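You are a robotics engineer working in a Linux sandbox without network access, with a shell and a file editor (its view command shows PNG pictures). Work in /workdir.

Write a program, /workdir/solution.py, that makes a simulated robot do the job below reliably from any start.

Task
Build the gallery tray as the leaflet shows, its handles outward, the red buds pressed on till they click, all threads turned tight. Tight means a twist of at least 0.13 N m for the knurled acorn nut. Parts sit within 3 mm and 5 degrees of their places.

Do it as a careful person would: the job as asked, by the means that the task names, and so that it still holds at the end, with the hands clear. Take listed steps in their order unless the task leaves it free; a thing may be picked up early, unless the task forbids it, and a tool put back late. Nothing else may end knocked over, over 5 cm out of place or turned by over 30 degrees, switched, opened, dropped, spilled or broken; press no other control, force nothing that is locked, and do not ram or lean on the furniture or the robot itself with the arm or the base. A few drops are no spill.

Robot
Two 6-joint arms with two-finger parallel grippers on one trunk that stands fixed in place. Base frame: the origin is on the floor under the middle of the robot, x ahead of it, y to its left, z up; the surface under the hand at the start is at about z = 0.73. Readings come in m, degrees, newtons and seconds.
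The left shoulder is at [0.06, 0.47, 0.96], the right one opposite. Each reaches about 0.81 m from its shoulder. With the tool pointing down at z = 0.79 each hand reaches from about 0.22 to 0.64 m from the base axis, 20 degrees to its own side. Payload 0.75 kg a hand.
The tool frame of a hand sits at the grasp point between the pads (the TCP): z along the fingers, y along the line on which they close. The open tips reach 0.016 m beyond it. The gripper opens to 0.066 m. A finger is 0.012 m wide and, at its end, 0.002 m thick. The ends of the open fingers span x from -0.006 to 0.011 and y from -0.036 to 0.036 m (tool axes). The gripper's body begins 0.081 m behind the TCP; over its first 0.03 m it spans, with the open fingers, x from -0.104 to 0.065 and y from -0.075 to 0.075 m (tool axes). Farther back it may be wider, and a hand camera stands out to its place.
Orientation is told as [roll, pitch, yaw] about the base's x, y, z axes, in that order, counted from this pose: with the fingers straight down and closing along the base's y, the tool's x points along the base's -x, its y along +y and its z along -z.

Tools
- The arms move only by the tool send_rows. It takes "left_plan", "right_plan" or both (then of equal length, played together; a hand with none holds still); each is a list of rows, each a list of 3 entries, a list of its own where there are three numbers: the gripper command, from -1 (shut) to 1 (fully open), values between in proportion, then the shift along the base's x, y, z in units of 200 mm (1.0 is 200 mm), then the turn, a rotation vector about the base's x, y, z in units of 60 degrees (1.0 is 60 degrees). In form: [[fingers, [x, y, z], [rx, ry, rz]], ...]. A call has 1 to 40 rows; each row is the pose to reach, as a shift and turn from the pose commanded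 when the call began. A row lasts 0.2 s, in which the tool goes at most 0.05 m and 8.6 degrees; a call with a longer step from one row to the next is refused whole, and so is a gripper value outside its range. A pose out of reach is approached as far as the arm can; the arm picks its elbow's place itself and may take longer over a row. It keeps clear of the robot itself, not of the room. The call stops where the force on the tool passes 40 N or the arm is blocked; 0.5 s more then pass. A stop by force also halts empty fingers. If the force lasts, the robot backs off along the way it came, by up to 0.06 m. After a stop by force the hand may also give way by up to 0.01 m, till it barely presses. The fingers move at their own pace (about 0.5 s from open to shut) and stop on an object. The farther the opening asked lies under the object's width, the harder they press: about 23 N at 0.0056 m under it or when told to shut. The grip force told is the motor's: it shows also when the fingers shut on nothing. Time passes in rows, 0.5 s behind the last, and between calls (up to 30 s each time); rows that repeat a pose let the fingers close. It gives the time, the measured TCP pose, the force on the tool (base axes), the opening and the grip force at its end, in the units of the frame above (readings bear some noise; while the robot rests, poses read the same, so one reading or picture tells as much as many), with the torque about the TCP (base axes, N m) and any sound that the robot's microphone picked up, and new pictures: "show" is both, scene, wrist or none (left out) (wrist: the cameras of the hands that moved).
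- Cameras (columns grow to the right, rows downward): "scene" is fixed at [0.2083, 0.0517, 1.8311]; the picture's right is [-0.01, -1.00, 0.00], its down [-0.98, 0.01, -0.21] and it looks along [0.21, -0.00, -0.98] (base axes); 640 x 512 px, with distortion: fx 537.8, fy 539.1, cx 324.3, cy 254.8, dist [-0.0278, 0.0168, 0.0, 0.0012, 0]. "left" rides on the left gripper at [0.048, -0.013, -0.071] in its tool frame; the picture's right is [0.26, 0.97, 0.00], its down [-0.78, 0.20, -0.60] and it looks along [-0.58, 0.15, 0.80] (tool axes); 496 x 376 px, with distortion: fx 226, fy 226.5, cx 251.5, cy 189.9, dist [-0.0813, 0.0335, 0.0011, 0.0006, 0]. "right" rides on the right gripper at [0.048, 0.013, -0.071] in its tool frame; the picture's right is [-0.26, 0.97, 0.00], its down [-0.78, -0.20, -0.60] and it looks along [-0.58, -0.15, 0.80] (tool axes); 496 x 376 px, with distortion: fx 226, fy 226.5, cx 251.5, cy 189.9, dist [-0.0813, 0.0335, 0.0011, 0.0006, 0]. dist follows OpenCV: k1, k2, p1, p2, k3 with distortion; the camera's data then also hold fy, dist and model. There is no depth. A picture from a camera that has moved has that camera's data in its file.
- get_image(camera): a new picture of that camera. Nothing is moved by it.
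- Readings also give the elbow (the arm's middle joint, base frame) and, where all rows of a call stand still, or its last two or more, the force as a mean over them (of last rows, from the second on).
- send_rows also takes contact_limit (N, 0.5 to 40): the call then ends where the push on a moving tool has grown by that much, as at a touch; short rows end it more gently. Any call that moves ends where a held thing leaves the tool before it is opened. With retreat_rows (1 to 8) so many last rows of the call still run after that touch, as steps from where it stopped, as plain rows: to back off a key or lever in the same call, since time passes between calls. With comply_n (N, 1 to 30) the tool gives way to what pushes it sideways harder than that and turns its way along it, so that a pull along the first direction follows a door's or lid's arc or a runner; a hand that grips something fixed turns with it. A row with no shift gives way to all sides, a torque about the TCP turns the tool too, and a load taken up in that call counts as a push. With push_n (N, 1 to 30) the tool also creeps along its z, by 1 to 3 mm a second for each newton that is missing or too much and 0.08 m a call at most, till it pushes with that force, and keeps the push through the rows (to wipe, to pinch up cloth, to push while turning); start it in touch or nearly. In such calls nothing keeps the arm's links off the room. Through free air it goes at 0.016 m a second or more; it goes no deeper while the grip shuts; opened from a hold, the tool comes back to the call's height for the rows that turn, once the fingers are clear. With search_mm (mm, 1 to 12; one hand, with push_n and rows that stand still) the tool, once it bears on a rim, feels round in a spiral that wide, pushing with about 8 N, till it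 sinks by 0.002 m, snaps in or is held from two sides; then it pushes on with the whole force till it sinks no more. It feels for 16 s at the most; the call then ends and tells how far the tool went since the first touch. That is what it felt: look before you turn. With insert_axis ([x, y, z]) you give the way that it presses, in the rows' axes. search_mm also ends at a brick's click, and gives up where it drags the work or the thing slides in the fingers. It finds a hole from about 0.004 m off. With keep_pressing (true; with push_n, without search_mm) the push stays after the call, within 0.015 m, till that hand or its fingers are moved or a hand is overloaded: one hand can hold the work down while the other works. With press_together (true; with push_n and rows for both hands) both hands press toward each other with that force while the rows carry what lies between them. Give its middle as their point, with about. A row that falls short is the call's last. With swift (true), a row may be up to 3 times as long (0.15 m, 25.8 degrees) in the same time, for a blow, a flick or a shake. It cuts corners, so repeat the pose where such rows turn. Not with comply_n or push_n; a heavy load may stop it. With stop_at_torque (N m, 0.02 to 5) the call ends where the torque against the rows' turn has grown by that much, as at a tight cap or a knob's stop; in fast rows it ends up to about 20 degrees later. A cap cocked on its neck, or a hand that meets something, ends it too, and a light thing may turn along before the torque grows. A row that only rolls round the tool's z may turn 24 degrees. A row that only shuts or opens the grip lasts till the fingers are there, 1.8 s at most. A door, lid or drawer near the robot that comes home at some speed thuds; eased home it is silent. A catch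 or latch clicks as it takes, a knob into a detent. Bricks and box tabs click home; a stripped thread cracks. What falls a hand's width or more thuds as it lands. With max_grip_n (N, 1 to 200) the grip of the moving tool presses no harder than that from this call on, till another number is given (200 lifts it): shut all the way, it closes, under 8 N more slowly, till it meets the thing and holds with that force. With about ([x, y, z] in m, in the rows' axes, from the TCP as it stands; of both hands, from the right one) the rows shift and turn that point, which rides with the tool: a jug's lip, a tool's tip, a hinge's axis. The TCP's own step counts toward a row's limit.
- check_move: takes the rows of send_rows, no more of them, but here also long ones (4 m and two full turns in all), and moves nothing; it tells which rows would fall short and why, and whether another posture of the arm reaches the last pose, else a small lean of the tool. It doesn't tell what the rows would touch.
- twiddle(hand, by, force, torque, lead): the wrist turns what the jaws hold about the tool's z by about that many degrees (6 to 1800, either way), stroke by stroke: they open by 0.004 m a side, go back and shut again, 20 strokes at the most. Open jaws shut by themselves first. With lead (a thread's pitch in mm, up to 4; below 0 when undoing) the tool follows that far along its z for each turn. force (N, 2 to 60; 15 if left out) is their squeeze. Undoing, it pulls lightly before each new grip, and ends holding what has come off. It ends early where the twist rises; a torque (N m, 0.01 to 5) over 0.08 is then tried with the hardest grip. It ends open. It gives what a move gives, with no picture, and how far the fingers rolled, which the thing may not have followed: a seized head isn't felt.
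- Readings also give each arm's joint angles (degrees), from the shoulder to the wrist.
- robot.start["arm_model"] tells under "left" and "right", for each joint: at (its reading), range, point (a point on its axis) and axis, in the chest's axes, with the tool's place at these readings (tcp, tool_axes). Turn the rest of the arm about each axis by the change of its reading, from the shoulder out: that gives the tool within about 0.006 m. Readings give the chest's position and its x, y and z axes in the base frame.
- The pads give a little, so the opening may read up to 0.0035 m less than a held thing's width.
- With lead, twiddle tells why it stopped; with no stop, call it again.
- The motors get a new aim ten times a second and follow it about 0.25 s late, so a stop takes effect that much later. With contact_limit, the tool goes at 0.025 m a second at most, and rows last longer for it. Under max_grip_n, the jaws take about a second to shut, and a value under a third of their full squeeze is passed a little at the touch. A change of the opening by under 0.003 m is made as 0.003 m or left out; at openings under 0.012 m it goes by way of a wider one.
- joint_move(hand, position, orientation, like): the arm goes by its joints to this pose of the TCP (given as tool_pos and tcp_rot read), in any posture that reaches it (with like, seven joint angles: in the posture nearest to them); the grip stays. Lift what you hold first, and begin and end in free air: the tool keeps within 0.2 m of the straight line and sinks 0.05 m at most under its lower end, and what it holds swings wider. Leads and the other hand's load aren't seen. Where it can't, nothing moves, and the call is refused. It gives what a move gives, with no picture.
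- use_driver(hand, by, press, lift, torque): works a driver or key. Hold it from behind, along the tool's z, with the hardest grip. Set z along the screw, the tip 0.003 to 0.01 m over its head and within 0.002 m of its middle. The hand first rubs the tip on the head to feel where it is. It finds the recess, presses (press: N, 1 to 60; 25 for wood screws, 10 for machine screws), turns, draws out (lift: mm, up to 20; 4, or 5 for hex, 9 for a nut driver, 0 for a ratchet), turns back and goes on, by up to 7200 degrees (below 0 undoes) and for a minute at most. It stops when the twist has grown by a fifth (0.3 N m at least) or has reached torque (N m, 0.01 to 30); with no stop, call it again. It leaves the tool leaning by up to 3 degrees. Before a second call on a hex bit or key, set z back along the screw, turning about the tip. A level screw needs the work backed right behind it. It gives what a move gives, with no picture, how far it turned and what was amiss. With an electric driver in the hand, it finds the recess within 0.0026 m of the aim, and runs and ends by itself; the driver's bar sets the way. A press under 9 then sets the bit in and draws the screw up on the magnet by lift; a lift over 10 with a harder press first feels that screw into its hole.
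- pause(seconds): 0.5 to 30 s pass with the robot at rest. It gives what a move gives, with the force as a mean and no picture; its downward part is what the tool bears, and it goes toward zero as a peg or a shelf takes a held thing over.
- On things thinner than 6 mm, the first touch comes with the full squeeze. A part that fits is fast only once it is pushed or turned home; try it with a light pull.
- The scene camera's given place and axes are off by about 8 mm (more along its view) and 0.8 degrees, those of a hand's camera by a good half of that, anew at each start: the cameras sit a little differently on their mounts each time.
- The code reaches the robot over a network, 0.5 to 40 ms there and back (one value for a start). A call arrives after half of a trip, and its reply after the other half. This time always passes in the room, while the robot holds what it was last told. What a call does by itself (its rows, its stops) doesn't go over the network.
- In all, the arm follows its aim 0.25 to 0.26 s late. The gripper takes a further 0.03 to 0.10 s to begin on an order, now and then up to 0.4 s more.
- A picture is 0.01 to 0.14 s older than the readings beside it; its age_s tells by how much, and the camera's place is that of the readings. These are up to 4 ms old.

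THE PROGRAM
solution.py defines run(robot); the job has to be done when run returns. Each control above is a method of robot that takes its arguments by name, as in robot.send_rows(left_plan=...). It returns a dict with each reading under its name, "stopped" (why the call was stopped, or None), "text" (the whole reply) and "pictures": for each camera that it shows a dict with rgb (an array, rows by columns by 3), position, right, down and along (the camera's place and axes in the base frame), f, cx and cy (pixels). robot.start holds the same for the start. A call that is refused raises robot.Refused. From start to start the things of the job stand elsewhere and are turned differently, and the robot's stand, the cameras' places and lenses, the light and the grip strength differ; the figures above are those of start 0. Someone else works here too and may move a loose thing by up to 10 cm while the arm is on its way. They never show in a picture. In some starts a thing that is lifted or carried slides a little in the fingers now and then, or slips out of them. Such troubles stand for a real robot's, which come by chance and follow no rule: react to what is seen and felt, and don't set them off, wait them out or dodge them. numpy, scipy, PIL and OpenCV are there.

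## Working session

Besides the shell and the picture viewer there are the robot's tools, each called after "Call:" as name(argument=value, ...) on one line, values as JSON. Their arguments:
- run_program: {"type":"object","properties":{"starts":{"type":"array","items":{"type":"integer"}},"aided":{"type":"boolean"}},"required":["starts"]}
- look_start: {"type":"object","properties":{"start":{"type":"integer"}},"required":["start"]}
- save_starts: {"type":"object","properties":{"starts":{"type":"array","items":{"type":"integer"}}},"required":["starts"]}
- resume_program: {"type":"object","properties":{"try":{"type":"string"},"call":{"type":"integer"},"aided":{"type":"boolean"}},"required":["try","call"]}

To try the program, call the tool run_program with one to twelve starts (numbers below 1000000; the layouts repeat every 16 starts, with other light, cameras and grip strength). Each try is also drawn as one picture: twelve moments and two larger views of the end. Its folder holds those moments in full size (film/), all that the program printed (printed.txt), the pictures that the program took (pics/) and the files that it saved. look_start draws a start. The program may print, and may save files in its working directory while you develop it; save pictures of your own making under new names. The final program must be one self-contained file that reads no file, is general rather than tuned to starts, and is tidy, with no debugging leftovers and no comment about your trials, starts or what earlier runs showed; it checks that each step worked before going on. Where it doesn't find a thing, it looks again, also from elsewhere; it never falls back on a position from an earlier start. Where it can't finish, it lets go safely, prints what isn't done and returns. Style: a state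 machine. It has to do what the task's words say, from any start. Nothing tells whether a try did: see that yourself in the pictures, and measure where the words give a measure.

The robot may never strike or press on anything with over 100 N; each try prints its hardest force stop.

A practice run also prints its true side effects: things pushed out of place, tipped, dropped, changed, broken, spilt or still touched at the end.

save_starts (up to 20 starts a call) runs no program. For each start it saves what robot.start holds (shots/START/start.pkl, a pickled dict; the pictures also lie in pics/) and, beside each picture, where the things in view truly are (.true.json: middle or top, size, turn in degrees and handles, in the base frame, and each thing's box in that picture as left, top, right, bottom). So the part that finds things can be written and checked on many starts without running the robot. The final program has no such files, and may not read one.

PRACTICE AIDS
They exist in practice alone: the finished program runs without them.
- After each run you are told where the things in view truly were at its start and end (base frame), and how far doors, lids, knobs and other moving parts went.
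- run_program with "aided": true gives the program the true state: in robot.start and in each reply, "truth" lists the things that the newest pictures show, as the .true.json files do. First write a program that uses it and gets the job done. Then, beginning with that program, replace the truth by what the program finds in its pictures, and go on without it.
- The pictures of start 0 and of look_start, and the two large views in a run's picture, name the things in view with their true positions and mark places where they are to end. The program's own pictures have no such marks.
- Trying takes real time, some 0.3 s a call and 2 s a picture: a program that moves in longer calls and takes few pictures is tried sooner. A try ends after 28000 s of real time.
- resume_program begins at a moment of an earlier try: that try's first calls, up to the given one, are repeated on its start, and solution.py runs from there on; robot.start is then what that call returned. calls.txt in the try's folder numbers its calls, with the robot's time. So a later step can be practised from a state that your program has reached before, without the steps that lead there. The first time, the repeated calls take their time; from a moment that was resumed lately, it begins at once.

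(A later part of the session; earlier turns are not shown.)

```bash
cd /workdir; cat src/h_job.py
```

```text
# ---------------------------------------------------------------- the job

NUT_OPENING = 26 * MM
# The point of the tool that is set on the nut's axis, at the height of its seat.
NUT_HOLD = np.array([1, 0, 23.2]) * MM
PITCH, THREAD = 1 * MM, 6 * MM
FREE_TURN = 2090 * DEG
# Twists (N m) as the wrist reads them, which is with about 0.075 of its own friction.
FIRM, TIGHT, AMPLY_TIGHT = .18, .225, .27


class Job:
    """The state machine. Each state does one piece of work, checks it and names the next state."""

    STEPS = ('baluster', 'rail', 'handle', 'nut', 'rosette', 'bud')
    PATIENCE = {'survey': 3, 'make_room': 30, 'plate': 10, 'draw': 20, 'baluster': 50, 'rail': 16, 'handle': 26,
                'nut': 50, 'rosette': 26, 'bud': 30, 'check': 4}

    def __init__(self, robot):
        self.worker, self.seats, self.state, self.visits = Worker(robot), tray_seats(), 'survey', Counter()
        self.world, self.planner, self.hand = self.worker.world, self.worker.planner, self.worker.left

    def run(self):
        try:
            while self.state != 'done':
                self.step()
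        except Stuck as reason:
            print(f'Giving up: {reason}.')
        finally:
            self.finish()

    def step(self):
        self.visits[self.state] += 1
        self.worker.subject = None
        if self.visits[self.state] > self.PATIENCE[self.state]:
            raise Stuck(f'the step "{self.state}" does not work out')
        try:
            if self.state != 'survey' and not self.world.known('frame'):
                self.relocate()
            self.state = self.assemble(self.state) if self.state in self.STEPS else getattr(self, self.state)()
        except (Setback, ValueError) as setback:
            print(f'Setback in step "{self.state}": {setback}.')
            self.worker.blame()
            self.recover()

    def relocate(self):
        """Finds the frame again. What was meanwhile taken for loose parts round about it may be its own."""
        frame = self.worker.find('frame')[0]
        for thing in self.world.loose(*MIDDLE):
            if (abs((thing.middle - frame.p) @ frame.R)[:2] < (.18, .14)).all():
                self.world.forget(thing)
        self.worker.inspect(frame.p, 2)
        self.state = 'draw' if self.seats[0].done else self.state

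    def needs_drawing(self):
        return not self.planner.workable(self.worker.frame) and self.seats[0].part.failures < 4

    def recover(self):
        for _ in range(3):
            try:
                return self.worker.free_hands()
            except (Setback, ValueError) as setback:
                print(f'Setback while freeing the hands: {setback}.')

    def finish(self):
        if self.state != 'done':
            self.recover()
        for hand in self.world.hands:
            try:
                self.worker.park(hand)
            except Setback as setback:
                print(f'The {hand.side} hand could not be parked: {setback}.')
        missing = Counter(seat.kind for seat in self.seats if not seat.done)
        print('Not done: ' + ', '.join(f'{count} x {kind}' for kind, count in missing.items()) if missing else
              'The tray is built.')

    def open_seats(self, kind):
        return [seat for seat in self.seats if seat.kind == kind and not seat.done]

    def vacant_seats(self, kind):
        return [seat for seat in self.seats if seat.kind == kind and not seat.part]

    def survey(self):
        self.worker.survey()
        self.worker.search(lambda: all(len(self.world.known(kind)) >= count for kind, count in COUNT.items()),
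                           self.world.mat.p)
        for rail in self.world.known('rail'):
            self.planner.kept_free['battens'] = rail.cloud()
        return 'make_room'

    def cleared(self, purpose, outline):
        """Whether nothing lies within an outline that is to be kept free; else one thing is taken out of it."""
        self.planner.kept_free[purpose] = outline
        blockers = [thing for thing in self.planner.blockers(outline) if thing.failures < 3]
        if blockers:
            kind = blockers[0].kind
            self.worker.transfer([thing for thing in blockers if thing.kind == kind], self.planner.handy(kind))
            self.worker.subject.failures += self.worker.subject in self.planner.blockers(outline)
        return not blockers

    def make_room(self):
        """Sets the frame where it can take the plate, and clears the way on from there."""
        frame = self.worker.frame
        R, p = self.planner.staging_place(frame)
        place = (R, p) if self.planner.stud_span(R, p) < STUD_REACH else self.planner.building_place((R, p))
        self.planner.kept_free['rail'] = self.planner.relay_place(place)
        if not self.cleared('way', self.planner.way((R, p), place)):
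            return 'make_room'
        if self.planner.takes_plate(frame):
            return 'plate'
        haul = self.planner.haul(self.hand, frame.p)
        if haul.any() and not self.cleared('way', np.r_[frame.cloud(), frame.cloud() + 1.3 * haul]):
            return 'make_room'
        self.worker.transfer([frame], lambda axes, middles: 25 * np.linalg.norm(middles - p, axis=1)
                             + 4 * abs(axes[:, 0] @ R[:, 1]))
        self.worker.inspect(frame.p, 1)
        return 'make_room'

    def plate(self):
        if not self.planner.takes_plate(self.worker.frame):
            return 'make_room'
        self.mount_large('plate')
        return 'draw' if self.seats[0].done else 'plate'

    def draw(self):
        """Draws frame and plate to where the left hand reaches every stud from straight above."""
        frame = self.worker.frame
        if not self.needs_drawing():
            self.planner.kept_free['way'] = self.planner.way(frame.pose())
            return self.STEPS[0]
        place = self.planner.building_place(frame.pose())
        if self.cleared('way', self.planner.way(frame.pose(), place)):
            self.worker.drag(self.seats[0].part, *place)
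        return 'draw'

    def assemble(self, kind):
        for seat in self.seats:
            if seat.unchecked and seat.part:
                self.confirm(seat, self.worker.look_at(seat.part, 0))
        if not self.open_seats(kind):
            return (*self.STEPS, 'check')[self.STEPS.index(kind) + 1]
        if self.needs_drawing():
            return 'draw'
        seat = min(self.open_seats(kind), key=lambda s: s.failures - 1.5 * bool(s.part))
        if seat.part:
            (self.tighten if kind == 'nut' else self.press_on_top)(seat)
        else:
            (self.mount_small if kind in RADIUS else self.mount_large)(kind)
        return kind

    def ready_part(self, kind):
        """A part that the left hand can take and mount, and its goals; if there is none, one is moved nearer."""
        def goals(_):
            return self.planner.seat_goals(self.worker.frame, self.vacant_seats(kind))

        parts = self.worker.find(kind)
        plans = [(self.planner.best_pick(t, [self.hand], self.planner.grips(t, True), goals(t)), t) for t in parts]
        cost, part = min(((plan[0] + t.failures if plan else np.inf, t) for plan, t in plans), key=lambda e: e[0])
        if cost < 2.2 + .3 * self.visits[kind] / COUNT[kind] or kind == 'plate' and cost < np.inf:
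            return part, goals
        if kind != 'rail' or self.cleared('rail', self.planner.relay_place(self.worker.frame.pose())):
            self.worker.transfer(parts, self.planner.handy(kind))
            self.worker.subject.failures, self.worker.subject.spurned = 0, []
        return None, None

    def note_seated(self, kind):
        for thing in self.world.loose(kind):
            for seat in self.open_seats(kind):
                if self.worker.seated(thing, seat):
                    self.worker.attach(thing, seat)
                    self.planner.kept_free.pop(kind, None)
                    return True
        return False

    def mount_large(self, kind):
        worker = self.worker
        worker.find(kind)
        if self.note_seated(kind):
            return
        part, goals = self.ready_part(kind)
        if not part:
            return
        worker.pick(part, [self.hand], True, goals)
        fitting = worker.mount(self.open_seats(kind))
        fitting.push_home()
        self.hand.caught = False
        worker.let_go(self.hand, 6 * MM, .06)
        fitting.look()
        if not self.note_seated(kind):
            worker.inspect(part.p - .03 * UP, 2)
            if not self.note_seated(kind):
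                raise Setback(f'the {kind} is not down on its seat')

    def look_on_seats(self, kind):
        """Whether a small part that is missing turns out to be on one of its seats."""
        for seat in self.vacant_seats(kind):
            self.worker.attach(self.world.add(kind, *self.worker.frame.pose(), doubt(0, 0, 0, 0)), seat)
            seat.part.loosen(doubt(0, 3 * (not seat.fast), 0, 0))
            try:
                fit = self.worker.look_at(seat.part, self.visits[kind])
            except Setback:
                fit = None
            if fit and fit.size > 12 and fit.share > .6:
                seat.turned = FREE_TURN
                return True
            self.vacate(seat)
        return False

    def vacate(self, seat):
        self.world.forget(seat.part)
        seat.part, seat.fast = None, seat.kind not in ('nut', 'bud')

    def mount_small(self, kind):
        if not self.world.loose(kind) and self.look_on_seats(kind):
            return
        part, goals = self.ready_part(kind)
        if not part:
            return
        hand, worker = self.hand, self.worker
        worker.pick(part, [hand], True, goals)
        hand.clicks = 0
        fitting = worker.mount(self.vacant_seats(kind))
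        seat, part = fitting.seat, hand.held
        try:
            if kind == 'nut':
                seat.turned, seat.firm_strokes = hand.joints[5] + STROKE, 0
                hand.roll(seat.turned)
            elif kind == 'bud':
                seat.fast = self.press_till_click((14, 20))
            else:
                fitting.push_home()
            hand.relax()
        finally:
            hand.held, hand.caught, seat.unchecked = None, False, True
            worker.attach(part, seat)
        if kind == 'nut':
            part.own_p = part.own_p + (THREAD - PITCH) * UP
            self.tighten(seat)
        else:
            self.leave(seat)

    def press_till_click(self, depths):
        for depth in depths:
            if not self.hand.clicks:
                self.hand.press(depth * MM)
        return self.hand.clicks > 0

    def confirm(self, seat, fit):
        """Opens a seat again if its part is missed, and neither this fit nor one from three more sides shows it."""
        missed = False
        for count in range(4):
            if count:
                fit = self.worker.look_at(seat.part, count)
            if fit and fit.size > 8 and fit.present > .2:
                break
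            missed = missed or bool(fit and fit.size > 12)
        else:
            if missed:
                self.vacate(seat)
                raise Setback(f'the {seat.kind} is not on its stud')
        seat.unchecked = False

    def leave(self, seat):
        """Lets go of a small part on its seat and checks from above that it is there."""
        self.worker.let_go(self.hand, 7 * MM, max(seat.top - seat.p[2], HEIGHT[seat.kind]) + .015)
        self.confirm(seat, self.worker.look(self.hand).get(seat.part))

    def regrip(self, seat):
        """Turns the open fingers back, above the handle's loop, and shuts them on the nut."""
        hand, worker = self.hand, self.worker

        def pose():
            R, p = worker.frame.R @ DOWN, worker.frame.p + worker.frame.R @ seat.p
            R = R @ rot_z(hand.solve(R, p)[5] - STROKE)
            return R, p - R @ NUT_HOLD, p

        R, p, base = pose()
        hand.work_fingers(NUT_OPENING)
        if norm(hand.p - p) < .012:
            hand.go((hand.R, np.r_[p[:2], p[2] + 9 * MM], .006))
        else:
            worker.use(hand)
            worker.travel(hand, R @ rot_z(20 * DEG), p + .022 * UP)
        hand.roll(hand.joints[5] - STROKE)
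        seat.part.loosen(doubt(0, .7, 0, 0))
        worker.frame.loosen(doubt(.6, 0, 0, .3))
        worker.look(hand)
        R, p, base = pose()
        hand.settle(R, p + 8 * MM * UP, 3 * MM, 2)
        hand.line_up(NUT_HOLD[None], base[None], .6 * MM)
        hand.sink(p[2], firmly=True)
        if hand.p[2] > p[2] + 3 * MM:
            raise Setback('the fingers do not get down beside the nut')
        hand.work_fingers(None)

    def tighten(self, seat):
        """Turns a nut that is on its thread: in whole strokes while it must run free, then by steps till tight."""
        hand, nut = self.hand, seat.part
        for _ in range(12):
            self.regrip(seat)
            if hand.opening < 14 * MM:
                break
            start, turned = hand.joints[5], seat.turned
            seat.turned = max(turned, FREE_TURN)
            if turned < FREE_TURN - 15 * DEG:
                hand.roll(min(start + STROKE, FREE_TURN - turned))
            peak, firm_steps = hand.twist, 0
            while hand.joints[5] > 5 * DEG - STROKE and peak < AMPLY_TIGHT and firm_steps < 3:
                firm_steps += peak > FIRM
                hand.roll(min((12 if hand.twist < FIRM - .03 else 5) * DEG, hand.joints[5] + STROKE), 6 * DEG)
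                peak = max(peak, hand.twist)
            seat.turned = turned + start - hand.joints[5]
            nut.own_p = np.r_[nut.own_p[:2], seat.p[2] + max(THREAD - PITCH * seat.turned / (2 * np.pi), 0)]
            seat.firm_strokes += firm_steps == 3
            seat.fast = peak > AMPLY_TIGHT or firm_steps == 3 and peak > TIGHT or seat.firm_strokes > 2
            if seat.fast:
                break
        self.leave(seat)

    def press_on_top(self, seat):
        """Presses a bud that stands on its stud with the shut fingers till it clicks."""
        hand, frame = self.hand, self.worker.frame
        goals = self.planner.seat_goals(frame, [seat])
        own_p = TIP + UP * (HEIGHT['bud'] + 3 * MM)
        _, R, p, _ = self.planner.best_goal(hand, DOWN, own_p, 0, goals, hand.joints, Obstacles([]))
        if R is None:
            raise Setback('the bud is out of reach')
        self.worker.use(hand)
        hand.set_grip(None)
        self.worker.travel(hand, R, p + 5 * MM * UP)
        hand.line_up(TIP[None], (p + R @ TIP)[None], .6 * MM)
        hand.clicks, seat.failures = 0, seat.failures + 1
        hand.sink(p[2] - 6 * MM)
        seat.fast = self.press_till_click((14, 22, 30))
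        hand.go((R, p + 6 * MM * UP, .008))
        hand.set_grip(.03)
        self.leave(seat)

    def check(self):
        """Looks at the parts that hold the tray together once more."""
        for seat in self.seats:
            if seat.kind in ('nut', 'bud') and seat.part:
                self.confirm(seat, self.worker.look_at(seat.part, 0))
        return 'done' if all(seat.done for seat in self.seats) else 'nut'


def run(robot):
    Job(robot).run()
```

```bash
cd /workdir; cat src/g_work.py
```

```text
# ---------------------------------------------------------------- handling

DROOP_PER_MM = 5.6
CARRYING_PACE = {'frame': .012, 'plate': .02, 'rail': .024}


class Worker:
    """What the hands do: look, fetch, put down, drag and mount. The left hand builds; the right one helps."""

    def __init__(self, robot):
        self.robot, self.world, self.segmenter = robot, World(), Segmenter()
        self.left, self.right = (Hand(robot, self.world, side) for side in ('left', 'right'))
        self.planner = Planner(self.world, self.left)
        self.views, self.parked, self.patches, self.unseen = [], set(), None, None
        self.subject, self.approach = None, None

    @property
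    def frame(self):
        frames = self.world.known('frame')
        if not frames:
            raise Setback('the frame is not where it was')
        return frames[0]

    def blame(self):
        """Notes that the work on the last part went wrong, so that another part or another grip comes first."""
        if self.subject:
            self.subject.failures += 1
            self.subject.spurned += [] if self.approach is None else [self.approach]

    def take_view(self, hand):
        picture = self.robot.get_image(camera=hand.side)['pictures'][hand.side]
        hand.read_camera(picture)
        return View(hand, picture, self.segmenter(picture['rgb']))

    def take_in(self, view):
        fits = self.world.observe(view)
        near = np.linalg.norm(self.patches - view.eye, axis=1) < .31
        self.unseen &= ~(near & view.shows(self.patches, 15) & (view.label_at(view.project(self.patches)) != FINGER))
        self.views = self.views[-7:] + [view]
        return fits

    def look(self, hand, *watchers):
        """Takes in a picture of each hand; what the first one holds may have slid since the last."""
        if hand.held:
            self.check_hold(hand)
            self.loosen_hold(hand, .3, (.5, .4, .15) if hand.held.kind in DROOP else (.4, 1, .4))
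        return [self.take_in(self.take_view(each)) for each in (hand, *watchers)][0]

    def loosen_hold(self, hand, shift, turns):
        hand.held.loosen(doubt_about(hand.R, hand.held.p - hand.p - hand.R @ TIP, (shift, shift / 3, shift), turns))

    def check_hold(self, hand):
        if hand.opening < max(hand.hold - 5.5 * MM, .4 * hand.hold):
            raise Setback(f'the {hand.held.kind} slipped out of the fingers')

    def look_from(self, hand, pose):
        self.use(hand)
        if not hand.held:
            hand.set_grip(WIDE_OPEN)
        self.travel(hand, *pose)
        return self.look(hand)

    def survey(self):
        """Looks over the table with both hands, and learns the arms' errors from what they see."""
        views = []
        for hand in self.world.hands:
            hand.command(DOWN, np.array([.33, .04 - hand.sign * .3, .98]))
        for hand in (self.right, self.left):
            self.use(hand)
            hand.set_grip(WIDE_OPEN)
            for x, y, z, yaw, pitch in ((.45, .1, .96, -25, 18), (.32, .06, .92, -20, 0), (.43, .22, .93, 5, 0),
                                        (.5, .24, .93, -80, 0), (.33, .36, .93, -5, 0), (.47, .36, .95, 65, 8)):
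                R = rot_z(-hand.sign * yaw * DEG) @ rot_y(-pitch * DEG) @ DOWN
                hand.go((R, np.array([x, -hand.sign * y + .04, z]), .04, False))
                views.append(self.take_view(hand))
        with self.world.looking_back():
            if not self.world.calibrate(views):
                raise Setback('the mat is nowhere to be seen')
            self.patches = self.planner.mat_grid(*(BOARD + [.08, .06]), .025)
            self.unseen = np.ones(len(self.patches), bool)
            for view in views:
                self.take_in(view)

    def search(self, found, near, sight=-UP):
        """Looks at one unseen patch of the table after another, from near on, till found() holds."""
        while self.unseen.any() and not found():
            open_ = self.patches[self.unseen]
            first = open_[np.linalg.norm(open_ - near, axis=1).argmin()]
            target = open_[np.linalg.norm(open_ - first, axis=1) < .09].mean(0)
            self.unseen &= np.linalg.norm(self.patches - first, axis=1) > .03
            for hand in sorted(self.world.hands, key=lambda h: norm(h.shoulder - target) + .1 * (h in self.parked)):
                pose = self.planner.viewpoint(hand, target, .23, self.skyline(), sight)
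                if pose:
                    self.look_from(hand, pose)
                    with self.world.looking_back():
                        self.world.locate_missing(self.views, LARGE[:3])
                    break
        return found()

    def find(self, kind):
        """The loose parts of a kind; if none is known, the table is searched, twice over and from two sides."""
        for sight in (-UP, unit(np.array([-.4, .3, -1]))):
            if not self.world.loose(kind):
                self.unseen[:], self.views = True, []
                self.search(lambda: bool(self.world.loose(kind)), self.world.last_seen.get(kind, self.world.mat.p), sight)
        if not self.world.loose(kind):
            raise Stuck(f'no loose {kind} is to be found')
        return self.world.loose(kind)

    def skyline(self):
        """The height above which things can be carried."""
        tops = [t.cloud()[:, 2].max() for t in self.world.things if t.parent not in self.world.hands]
        return max(tops + [MAT_TOP + (.035 if self.world.known('frame') else .08)]) + .018

    def cruising_height(self, hand, R):
        """The tool's height for passing over everything; a handle that is held by its end may swing down."""
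        own = gripper_corners(WIDE_OPEN)
        if hand.held:
            own = np.r_[own, CLOUDS[hand.held.kind] @ hand.held.own_R.T + hand.held.own_p]
        depth = -(own @ R[2]).min()
        if hand.held and hand.held.kind == 'handle' and abs((hand.held.own_p - TIP) @ hand.held.own_R[:, 1]) > .025:
            depth = .1
        return self.skyline() + depth + .01 * hand.laden

    def close_to(self, hand, R, p, distance, angle):
        return norm((p - hand.p)[:2]) < distance and norm(turn_of(R @ hand.R.T)) < angle * DEG

    def travel(self, hand, R, p):
        """Goes up, over everything and down to a pose."""
        pace, legs = CARRYING_PACE.get(hand.held and hand.held.kind, .04), []
        if not self.close_to(hand, R, p, .022, 22):
            high = max(self.cruising_height(hand, hand.R), self.cruising_height(hand, R))
            for _ in range(2 * (pace < .04)):
                if hand.p[2] < high - 8 * MM:
                    hand.go((hand.R, np.r_[hand.p[:2], high], .5 * pace))
            if hand.held and hand.held.kind in MIDDLE and hand.held.middle[2] < MAT_TOP + .03:
                legs += [(hand.R, place, .5 * pace) for place in self.planner.way_in(hand)]
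            start = legs[-1][1] if legs else hand.p
            if start[2] < high - 3 * MM:
                legs.append((hand.R, np.r_[start[:2], high], .75 * pace))
            legs.append((R, np.r_[p[:2], max(high, p[2])], pace, False))
        if not legs or legs[-1][1][2] > p[2]:
            legs.append((R, p, .65 * pace))
        hand.go(*legs)

    def park(self, hand):
        if hand not in self.parked:
            self.travel(hand, DOWN, np.array([.31, .04 - hand.sign * .42, .95]))
            self.parked.add(hand)

    def use(self, hand):
        self.park(self.left if hand is self.right else self.right)
        self.parked.discard(hand)

    def post_watcher(self):
        """Sets the right hand where it sees the frame slantwise, clear of the left one and of what that holds."""
        R, p = self.frame.pose()
        sweep = np.concatenate([p + footprint('plate') @ R.T + z * UP for z in (.08, .12, .16, .2)])
        sweep = np.r_[sweep, sweep[-len(sweep) // 2:] - [.13, 0, -.05], BODY_FACE @ self.left.R.T + self.left.p]
        for distance in (.26, .3, .35, .4, .46):
            pose = self.planner.viewpoint(self.right, p + .06 * UP, distance, self.skyline(),
                                          unit(np.array([.35, .7, -.55])), sweep)
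            if pose:
                self.right.set_grip(WIDE_OPEN)
                self.travel(self.right, *pose)
                self.parked.discard(self.right)
                return [self.right]
        return []

    def look_at(self, thing, count):
        """Looks at a thing, from another side for each count; returns its fit."""
        for hand in sorted(self.world.hands, key=lambda h: norm(h.shoulder - thing.p) + .2 * (h in self.parked)):
            pose = self.planner.viewpoint(hand, thing.middle, .18, self.skyline(), unit(level(2 * count) / 3 - UP))
            if pose:
                return self.look_from(hand, pose).get(thing)
        return None

    def look_again(self, thing, count):
        (thing.parent or thing).loosen(doubt(2, 2, 8, 8) if thing.kind in RADIUS else doubt(3, 3, 2, 1.5))
        return self.look_at(thing, count)

    def grasp(self, thing, hands, grips, goals):
        """Goes to a thing, looks at it from close by and shuts the fingers on it; returns thing, hand and grip."""
        looked, misfits = None, 0
        for _ in range(7):
            plan = self.planner.best_pick(thing, hands, grips(thing), goals(thing))
            self.subject, self.approach = thing, plan and plan[2].R
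            if not plan:
                self.look_again(thing, thing.failures)
                raise Setback(f'there is no way to take the {thing.kind}')
            _, hand, grip = plan
            cloud = thing.cloud()
            top = cloud[np.linalg.norm((cloud - grip.pad)[:, :2], axis=1) < .045, 2].max()
            above = grip.p + grip.entry + UP * max(.025, top + .012 - (grip.p + grip.R @ TIP)[2])
            hand.set_grip(grip.width)
            if hand is looked and self.close_to(hand, grip.R, above, 7 * MM, 17):
                break
            self.use(hand)
            self.travel(hand, grip.R, above)
            fit = self.look(hand).get(thing)
            looked, root = hand, thing.parent or thing
            if not root.lost and not (fit and fit.taken):
                misfits += 1
                fit = self.look_again(thing, misfits)
                if misfits > 2 or misfits > 1 and not (fit and fit.taken):
                    self.world.forget(root)
                looked = None
            if root.lost:
                near = [t for t in self.world.loose(thing.kind) if norm(t.p - thing.p) < .04]
                if not near:
                    raise Setback(f'the {thing.kind} is not where it was')
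                thing, looked = near[0], looked if misfits < 2 else hand
        else:
            raise Setback(f'the {thing.kind} cannot be made out')
        hand.settle(grip.R, np.r_[above[:2], min(above[2], hand.p[2])], 2 * MM, 1)
        hover = grip.p + UP * (2 if grip.entry.any() else 5) * MM
        hand.go(*((grip.R, place, .012) for place in [hover + grip.entry] * bool(grip.entry.any()) + [hover]))
        hand.settle(grip.R, hover, 3 * MM, 1)
        hand.line_up(((grip.pad - grip.p) @ grip.R)[None], grip.pad[None], (.7 if thing.kind == 'nut' else 1.1) * MM)
        height = grip.p[2] - 1.5 * MM * (thing.kind == 'plate')
        hand.sink(height, firmly=True)
        if hand.p[2] > height + 1.2 * MM:
            hand.relax()
        hand.work_fingers(None)
        hand.hold = grip.hold
        if not max(grip.hold - 4.5 * MM, .45 * grip.hold) < hand.opening < grip.hold + 3.5 * MM:
            thing.loosen(doubt(3, 1, 5, 10) if thing.kind in RADIUS else doubt(3, 1, .5, 2))
            hand.work_fingers(grip.width)
            hand.go((grip.R, hover + grip.entry, .008), touching=True)
            raise Setback(f'the fingers did not close on the {thing.kind}')
        return thing, hand, grip

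    def pick(self, thing, hands, mounting, goals):
        """Takes a thing and lifts it; returns the hand that holds it."""
        thing, hand, grip = self.grasp(thing, hands, lambda t: self.planner.grips(t, mounting), goals)
        R, p = hand.pose()
        squared = swing(grip.closing, R[:, 1])
        pad = grip.pad - R[:, 1] * ((grip.pad - p) @ R[:, 1])
        pose = squared @ thing.R, pad + squared @ (thing.p - grip.pad)
        hand.held, hand.taken_from, hand.picked_at = thing, thing.pose(), (R, p)
        turns = (1, 3, 3) if thing.kind in RADIUS else (4 if thing.kind == 'plate' else 2.5, 2, 1)

        def hold(degrees):
            own_R, own_p = drooped(*pose, pad, degrees)
            own_R, own_p, lever = R.T @ own_R, (own_p - p) @ R, (own_p - pad) @ R
            spread = doubt_about(hand.R, hand.R @ lever, (.9, .25, .9), turns)
            thing.put(hand.R @ own_R, hand.p + hand.R @ own_p, spread, hand)

        expected = np.mean(DROOP.get(thing.kind, 0))
        hold(expected)
        if thing.kind in DROOP:
            hand.change_load(True)
            relief = turn(unit(np.cross(UP, pose[1] - pad)) * -expected * DEG)
            R, p = relief @ R, pad + relief @ (p - pad)
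            nearer = self.planner.haul(hand, pose[1]) * (thing.kind == 'frame')
            if nearer.any():
                hand.go((R, p + .02 * UP, .006), (R, p + nearer + .032 * UP, .005), touching=True)
                self.loosen_hold(hand, .5, (2, 2, 6))
            hand.go((R, p + nearer + .05 * UP, .006))
            if thing.kind == 'plate':
                hold(np.clip((hand.opening / MM - 2.3) * DROOP_PER_MM, 0, 26))
            self.look(hand)
            return hand
        if grip.entry.any():
            hand.go((R, p + 2 * MM * UP + grip.entry, .005), touching=True)
        shift = self.planner.way_out(hand)
        if shift.any():
            hand.go((R, hand.p + 1 * MM * UP + 1.2 * shift, .005), touching=True)
        return hand

    def let_go(self, hand, spare, rise):
        """Opens the fingers by spare, leaves the thing where it is and rises; from a handle, along the fingers."""
        thing, hand.held = hand.held, None
        if thing:
            thing.put(*thing.pose(), doubt(1.5, 1.5, 4, 4) if thing.kind in RADIUS else doubt(2, 2.5, 1.5, 1))
        hand.work_fingers(min(hand.opening + spare, WIDE_OPEN))
        if thing and thing.kind in DROOP:
            hand.change_load(False)
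        closing = hand.R[:, 1] * bool(thing and thing.kind == 'handle')
        hand.go((hand.R, hand.p + rise * unit(UP - closing * closing[2]), .015))

    def place_for(self, hand, preference):
        """The tool's pose, the held thing's and the fingers' spare opening for putting it down; None if nowhere."""
        thing, obstacles = hand.held, self.planner.obstacles(hand.held)
        back = Goals(hand.taken_from[:1], hand.taken_from[1:], [0], spare=6 * MM)
        for goals in (self.planner.free_places(thing, preference), back):
            _, R, p, index = self.planner.best_goal(hand, thing.own_R, thing.own_p, hand.opening, goals, hand.joints,
                                                    obstacles)
            if R is not None:
                return R, p, goals.Rs[index], goals.ps[index], goals.spare
        return None

    def put_down(self, hand, preference):
        thing, place = hand.held, None
        for attempt in range(4):
            place = self.place_for(hand, preference) or place
            if not place:
                raise Setback(f'there is no place for the {thing.kind}')
            R, p, resting_R, resting_p, spare = place
            if attempt and self.close_to(hand, R, p, .022, 22):
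                break
            self.travel(hand, R, p + UP * (.04 if thing.kind in DROOP else .022))
            self.look(hand)
        hand.settle(R, np.r_[p[:2], hand.p[2]], 3 * MM, 1)
        hand.go((R, p + 4 * MM * UP, .01))
        hand.go((R, p - UP * {'frame': 12, 'plate': 7, 'rail': 5}.get(thing.kind, 2) * MM, .003), touching=True)
        self.check_hold(hand)
        middle = thing.middle
        self.let_go(hand, spare, .06 if thing.kind == 'frame' else .035)
        if thing.kind in RADIUS and abs(resting_R[2, 2]) > .8:
            thing.put(np.eye(3), np.r_[middle[:2], self.world.floor_at(middle)], doubt(2.5, .5, 2, 2))
        else:
            thing.put(resting_R, np.r_[thing.p[:2], resting_p[2]], doubt(3, 1, 3, 3))
            self.look(hand)

    def transfer(self, things, preference):
        """Moves the one of these things that is moved most easily to a better place, standing up if it can be.

        If none can be taken, what lies right beside one is moved instead.
        """
        def goals(thing):
            return self.planner.free_places(thing, preference)

        def easiest(choice):
            plans = [self.planner.best_pick(t, self.world.hands, self.planner.grips(t, False), goals(t)) for t in choice]
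            costs = [(plan[0] if plan else 100) + t.failures for plan, t in zip(plans, choice)]
            return choice[np.argmin(costs)], any(plans)

        thing, possible = easiest(things)
        if not possible and thing.failures and self.planner.neighbours(thing):
            thing = easiest(self.planner.neighbours(thing))[0]
            preference = self.planner.handy(thing.kind)
        self.put_down(self.pick(thing, self.world.hands, False, goals), preference)

    def drag(self, plate, R, p):
        """Draws the frame, by the rim of the plate on it, to this pose."""
        frame, shift = self.frame, (p - self.frame.p) * [1, 1, 0]
        pinch = max(PINCHES['plate'], key=lambda entry: unit(plate.R @ (np.array(entry[0]) * [1, 1, 0])) @ shift)
        _, hand, _ = self.grasp(plate, [self.left], lambda t: self.planner.large_grips(t, [pinch], (0, 15, 30)),
                                lambda t: None)
        turned = swing(frame.R[:, 0], R[:, 0] * np.sign(R[:, 0] @ frame.R[:, 0]))
        tool, start = turned @ hand.R, hand.p + 1.5 * MM * UP
        way = (p + turned @ (start - frame.p) - start) * [1, 1, 0]
        out = unit(turned @ plate.R @ (np.array(pinch[0]) * [1, 1, 0]))
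        for part in (.4, .7, 1) if norm(way) > .08 else (1,):
            before = hand.p
            hand.go((tool, start + way - (1 - part) * out * (way @ out), .012), touching=True)
            origin = frame.p + (hand.p - before) * [1, 1, 0]
            frame.put(frame.R, origin, doubt_about(np.eye(3), origin - hand.p, (2, 2, .5), (.3, .3, 4)))
            self.look(hand)
            if hand.opening < 1 * MM or frame.lost:
                break
        hand.relax()
        self.let_go(hand, 10 * MM, .06)
        frame.loosen(doubt(2, .3, .2, 1.5))
        self.inspect(frame.p, 2)

    def inspect(self, target, count):
        """Looks down on a place on the tray from several sides."""
        for angle in (-100, 20, 140)[:count]:
            pose = self.planner.viewpoint(self.left, target + .03 * UP, .22, self.skyline(),
                                          unit(.4 * level(angle * DEG) - UP))
            if pose:
                self.look_from(self.left, pose)

    def mount(self, seats):
        """Brings the part in the left hand over the studs of one of these seats and down on to it."""
        hand, thing, goals = self.left, self.left.held, self.planner.seat_goals(self.frame, seats)
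        _, R, _, index = self.planner.best_goal(hand, thing.own_R, thing.own_p, hand.opening, goals, hand.joints,
                                                self.planner.obstacles(thing))
        if R is None:
            raise Setback(f'the {thing.kind} cannot be brought to its seat')
        fitting = Fitting(self, goals.seats[index], self.frame.R.T @ goals.Rs[index])
        if not fitting.engage():
            fitting.seat.failures += 1
            raise Setback(f'the {thing.kind} does not go on')
        hand.caught = True
        return fitting

    def attach(self, thing, seat):
        """From now on the thing rides on the frame."""
        frame = self.frame
        R = max((frame.R @ R for R in seat.turns), key=lambda R: R[:, 0] @ thing.R[:, 0])
        spread = doubt(.4, .3, *(1, 1) if thing.kind in RADIUS else (.1, .4 if thing.kind == 'handle' else .15))
        if thing.kind in LARGE:
            frame.loosen(doubt(norm((frame.p + frame.R @ seat.p - thing.p)[:2]) / MM, 0, 0, .3))
        thing.put(R, frame.p + frame.R @ seat.p, spread, frame)
        seat.part, thing.failures = thing, 0

    def seated(self, thing, seat):
        """Whether a large part is seen to lie on its seat."""
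        holes = (seat.holes @ thing.R.T + thing.p - self.frame.p) @ self.frame.R
        return any((abs(holes - seat.holes @ R.T - seat.p) < np.array([6, 6, 5]) * MM).all() for R in seat.turns)

    def free_hands(self):
        """After a setback: puts down what is held, or lets go of it where it is, and rises."""
        for hand in self.world.hands:
            if hand in self.parked:
                continue
            thing = hand.held
            try:
                if thing and not hand.caught:
                    self.check_hold(hand)
                    hand.go((hand.R, np.r_[hand.p[:2], max(hand.p[2], self.cruising_height(hand, hand.R))], .012))
                    if thing.kind in RADIUS and not self.world.known('frame'):
                        self.find('frame')
                    self.put_down(hand, self.planner.handy(thing.kind))
            except Setback:
                self.lower(hand)
            hand.caught = False
            self.let_go(hand, 7 * MM, np.clip(.9 - hand.p[2], .005, .07))

    def lower(self, hand):
        """Brings what the hand still holds down to whatever lies under it. What has fallen is forgotten, and what
        has turned in the fingers is taken back to where it was picked up."""
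        thing = hand.held
        if not thing:
            return
        try:
            self.check_hold(hand)
            drop = (thing.cloud()[:, 2] - self.world.floor_at(thing.cloud())).min()
        except Setback:
            self.world.forget(thing)
            hand.held, (R, p) = None, hand.picked_at
            if thing.kind in DROOP:
                hand.change_load(False)
            if thing.kind in DROOP or hand.opening < 2 * MM or hand.caught:
                return
            self.travel(hand, R, np.r_[p[:2], self.skyline() + .06])
            drop = hand.p[2] - p[2] - 3 * MM
        R, p = hand.pose()
        for depth in np.linspace(0, drop, int(max(drop, 0) / .01) + 2)[1:] if drop > 0 else ():
            hand.go((R, p - depth * UP, .006), touching=True)
            if hand.p[2] - p[2] + depth > 6 * MM:
                break


class Fitting:
    """The left hand with a part over its seat. turn is the part's turn there, or the tool's with a round part."""

    def __init__(self, worker, seat, turn_):
        self.worker, self.hand, self.thing, self.seat, self.turn = worker, worker.left, worker.left.held, seat, turn_
        self.watchers, self.round = [], seat.kind in RADIUS

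    def aim(self, gap):
        """The tool's pose with the part's underside this far (mm) above the studs' tops."""
        R, p = self.worker.frame.pose()
        tool = R @ self.turn if self.round else R @ self.turn @ self.thing.own_R.T
        if self.seat.kind in ('baluster', 'rosette'):
            axis = tool @ self.thing.own_R[:, 2]
            tool = turn(.7 * turn_of(swing(axis, R[:, 2] * np.sign(axis[2])))) @ tool
        return tool, p + R @ [*self.seat.p[:2], self.seat.top + gap * MM] - tool @ self.thing.own_p

    def tops(self):
        """The ends of the studs, one for each of the part's holes."""
        R, p = self.worker.frame.pose()
        studs = self.seat.holes @ self.turn.T + self.seat.p
        return p + np.c_[studs[:, :2], np.where(abs(studs[:, 0]) < .01, .0756, .078)] @ R.T

    def gaps(self):
        """For each hole how far (mm) it lies above the end of its stud."""
        return (self.seat.holes @ self.thing.R.T + self.thing.p - self.tops())[:, 2] / MM

    def look(self):
        self.worker.look(self.hand, *self.watchers)

    def centre(self, gap, tolerance, beside=0):
        """Hovers this far (mm) above the studs, where the shoulder will bring the holes down on them, or beside."""
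        R, p = self.aim(gap)
        self.hand.go((R, p + beside, .008))
        self.hand.settle(R, p + beside, 3 * MM, 2)
        self.hand.line_up(self.seat.holes @ self.thing.own_R.T + self.thing.own_p, self.tops() + beside, tolerance * MM)

    def sink(self, gap):
        self.hand.sink(self.aim(gap)[1][2])

    def engage(self):
        """Gets the part's holes over the studs' ends; returns whether it did."""
        for attempt in range(5):
            self.worker.travel(self.hand, *self.aim(28))
            if self.thing.kind in DROOP and not self.watchers:
                self.watchers = self.worker.post_watcher()
            self.look()
            for gap in (12,) if self.round else (20, 12, 7):
                self.hand.go((*self.aim(gap), .01))
                self.look()
            if self.round and abs(self.thing.own_R[2, 2]) < np.cos(12 * DEG):
                raise Setback(f'the {self.thing.kind} has turned in the fingers')
            if (self.feel_in if self.seat.kind in ('nut', 'bud') else self.slip_on)(attempt):
                return True
            self.hand.go((self.hand.R, self.hand.p + .012 * UP, .008), touching=True)
            self.worker.loosen_hold(self.hand, .8, (2, 2, .5))
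            self.worker.frame.loosen(doubt(.5, 0, 0, .2))
        return False

    def slip_on(self, attempt):
        """Lowers a part that the studs pass through; later attempts aim a little to one side after another."""
        beside = 1.1 * MM * level((90 * attempt + 45 * self.seat.failures) * DEG) * (attempt > 0)
        self.centre(4 if self.round else 5, .5 if self.round else .7, beside)
        self.sink(-7 if self.round else -9)
        for wiggled in (False, True):
            if wiggled:
                R, p = self.aim(0)
                self.hand.wiggle(R, p + beside, (2.6 + .3 * attempt) * MM, 7 * MM, 0 if self.round else .9 * DEG)
            if not self.round:
                self.worker.loosen_hold(self.hand, .5, (2, 1, .3))
                self.look()
            if self.gaps().max() < (-3.8 if self.round else -2.5):
                return True
        return False

    def height(self):
        return self.hand.chain(self.hand.joints)[1][2] / MM

    def feel_in(self, attempt):
        """Lowers a cap: it is on when it clicks, or sinks deeper than where it bore on the stud beside its hole."""
        self.centre(4, 1, self.aim(0)[0][:, 1] * 3.5 * MM * (-1) ** attempt)
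        self.sink(-5)
        bearing, top = self.height(), self.gaps()[0]

        def on():
            return self.height() < bearing - 1.2 or self.seat.kind == 'bud' and self.hand.clicks > 0

        if not on():
            self.centre(top + 3.5, .4)
            self.sink(top - 6)
        if not on():
            self.hand.wiggle(*self.aim(0), (2.2 + .4 * attempt) * MM, 5 * MM)
        return on()

    def push_home(self):
        """Slides the part down the studs to its seat."""
        depth = (self.seat.p[2] - self.seat.top) / MM
        for gap in np.r_[np.linspace(self.gaps().mean(), depth + 4, 2 + int(-depth / 18))[1:], depth - 2.5]:
            self.hand.go((*self.aim(gap), .007), touching=True)
            if self.gaps().min() > gap + 5.5:
                self.hand.wiggle(*self.aim(gap), 1.8 * MM, 7 * MM)
                if self.gaps().min() > gap + 7:
                    break
```

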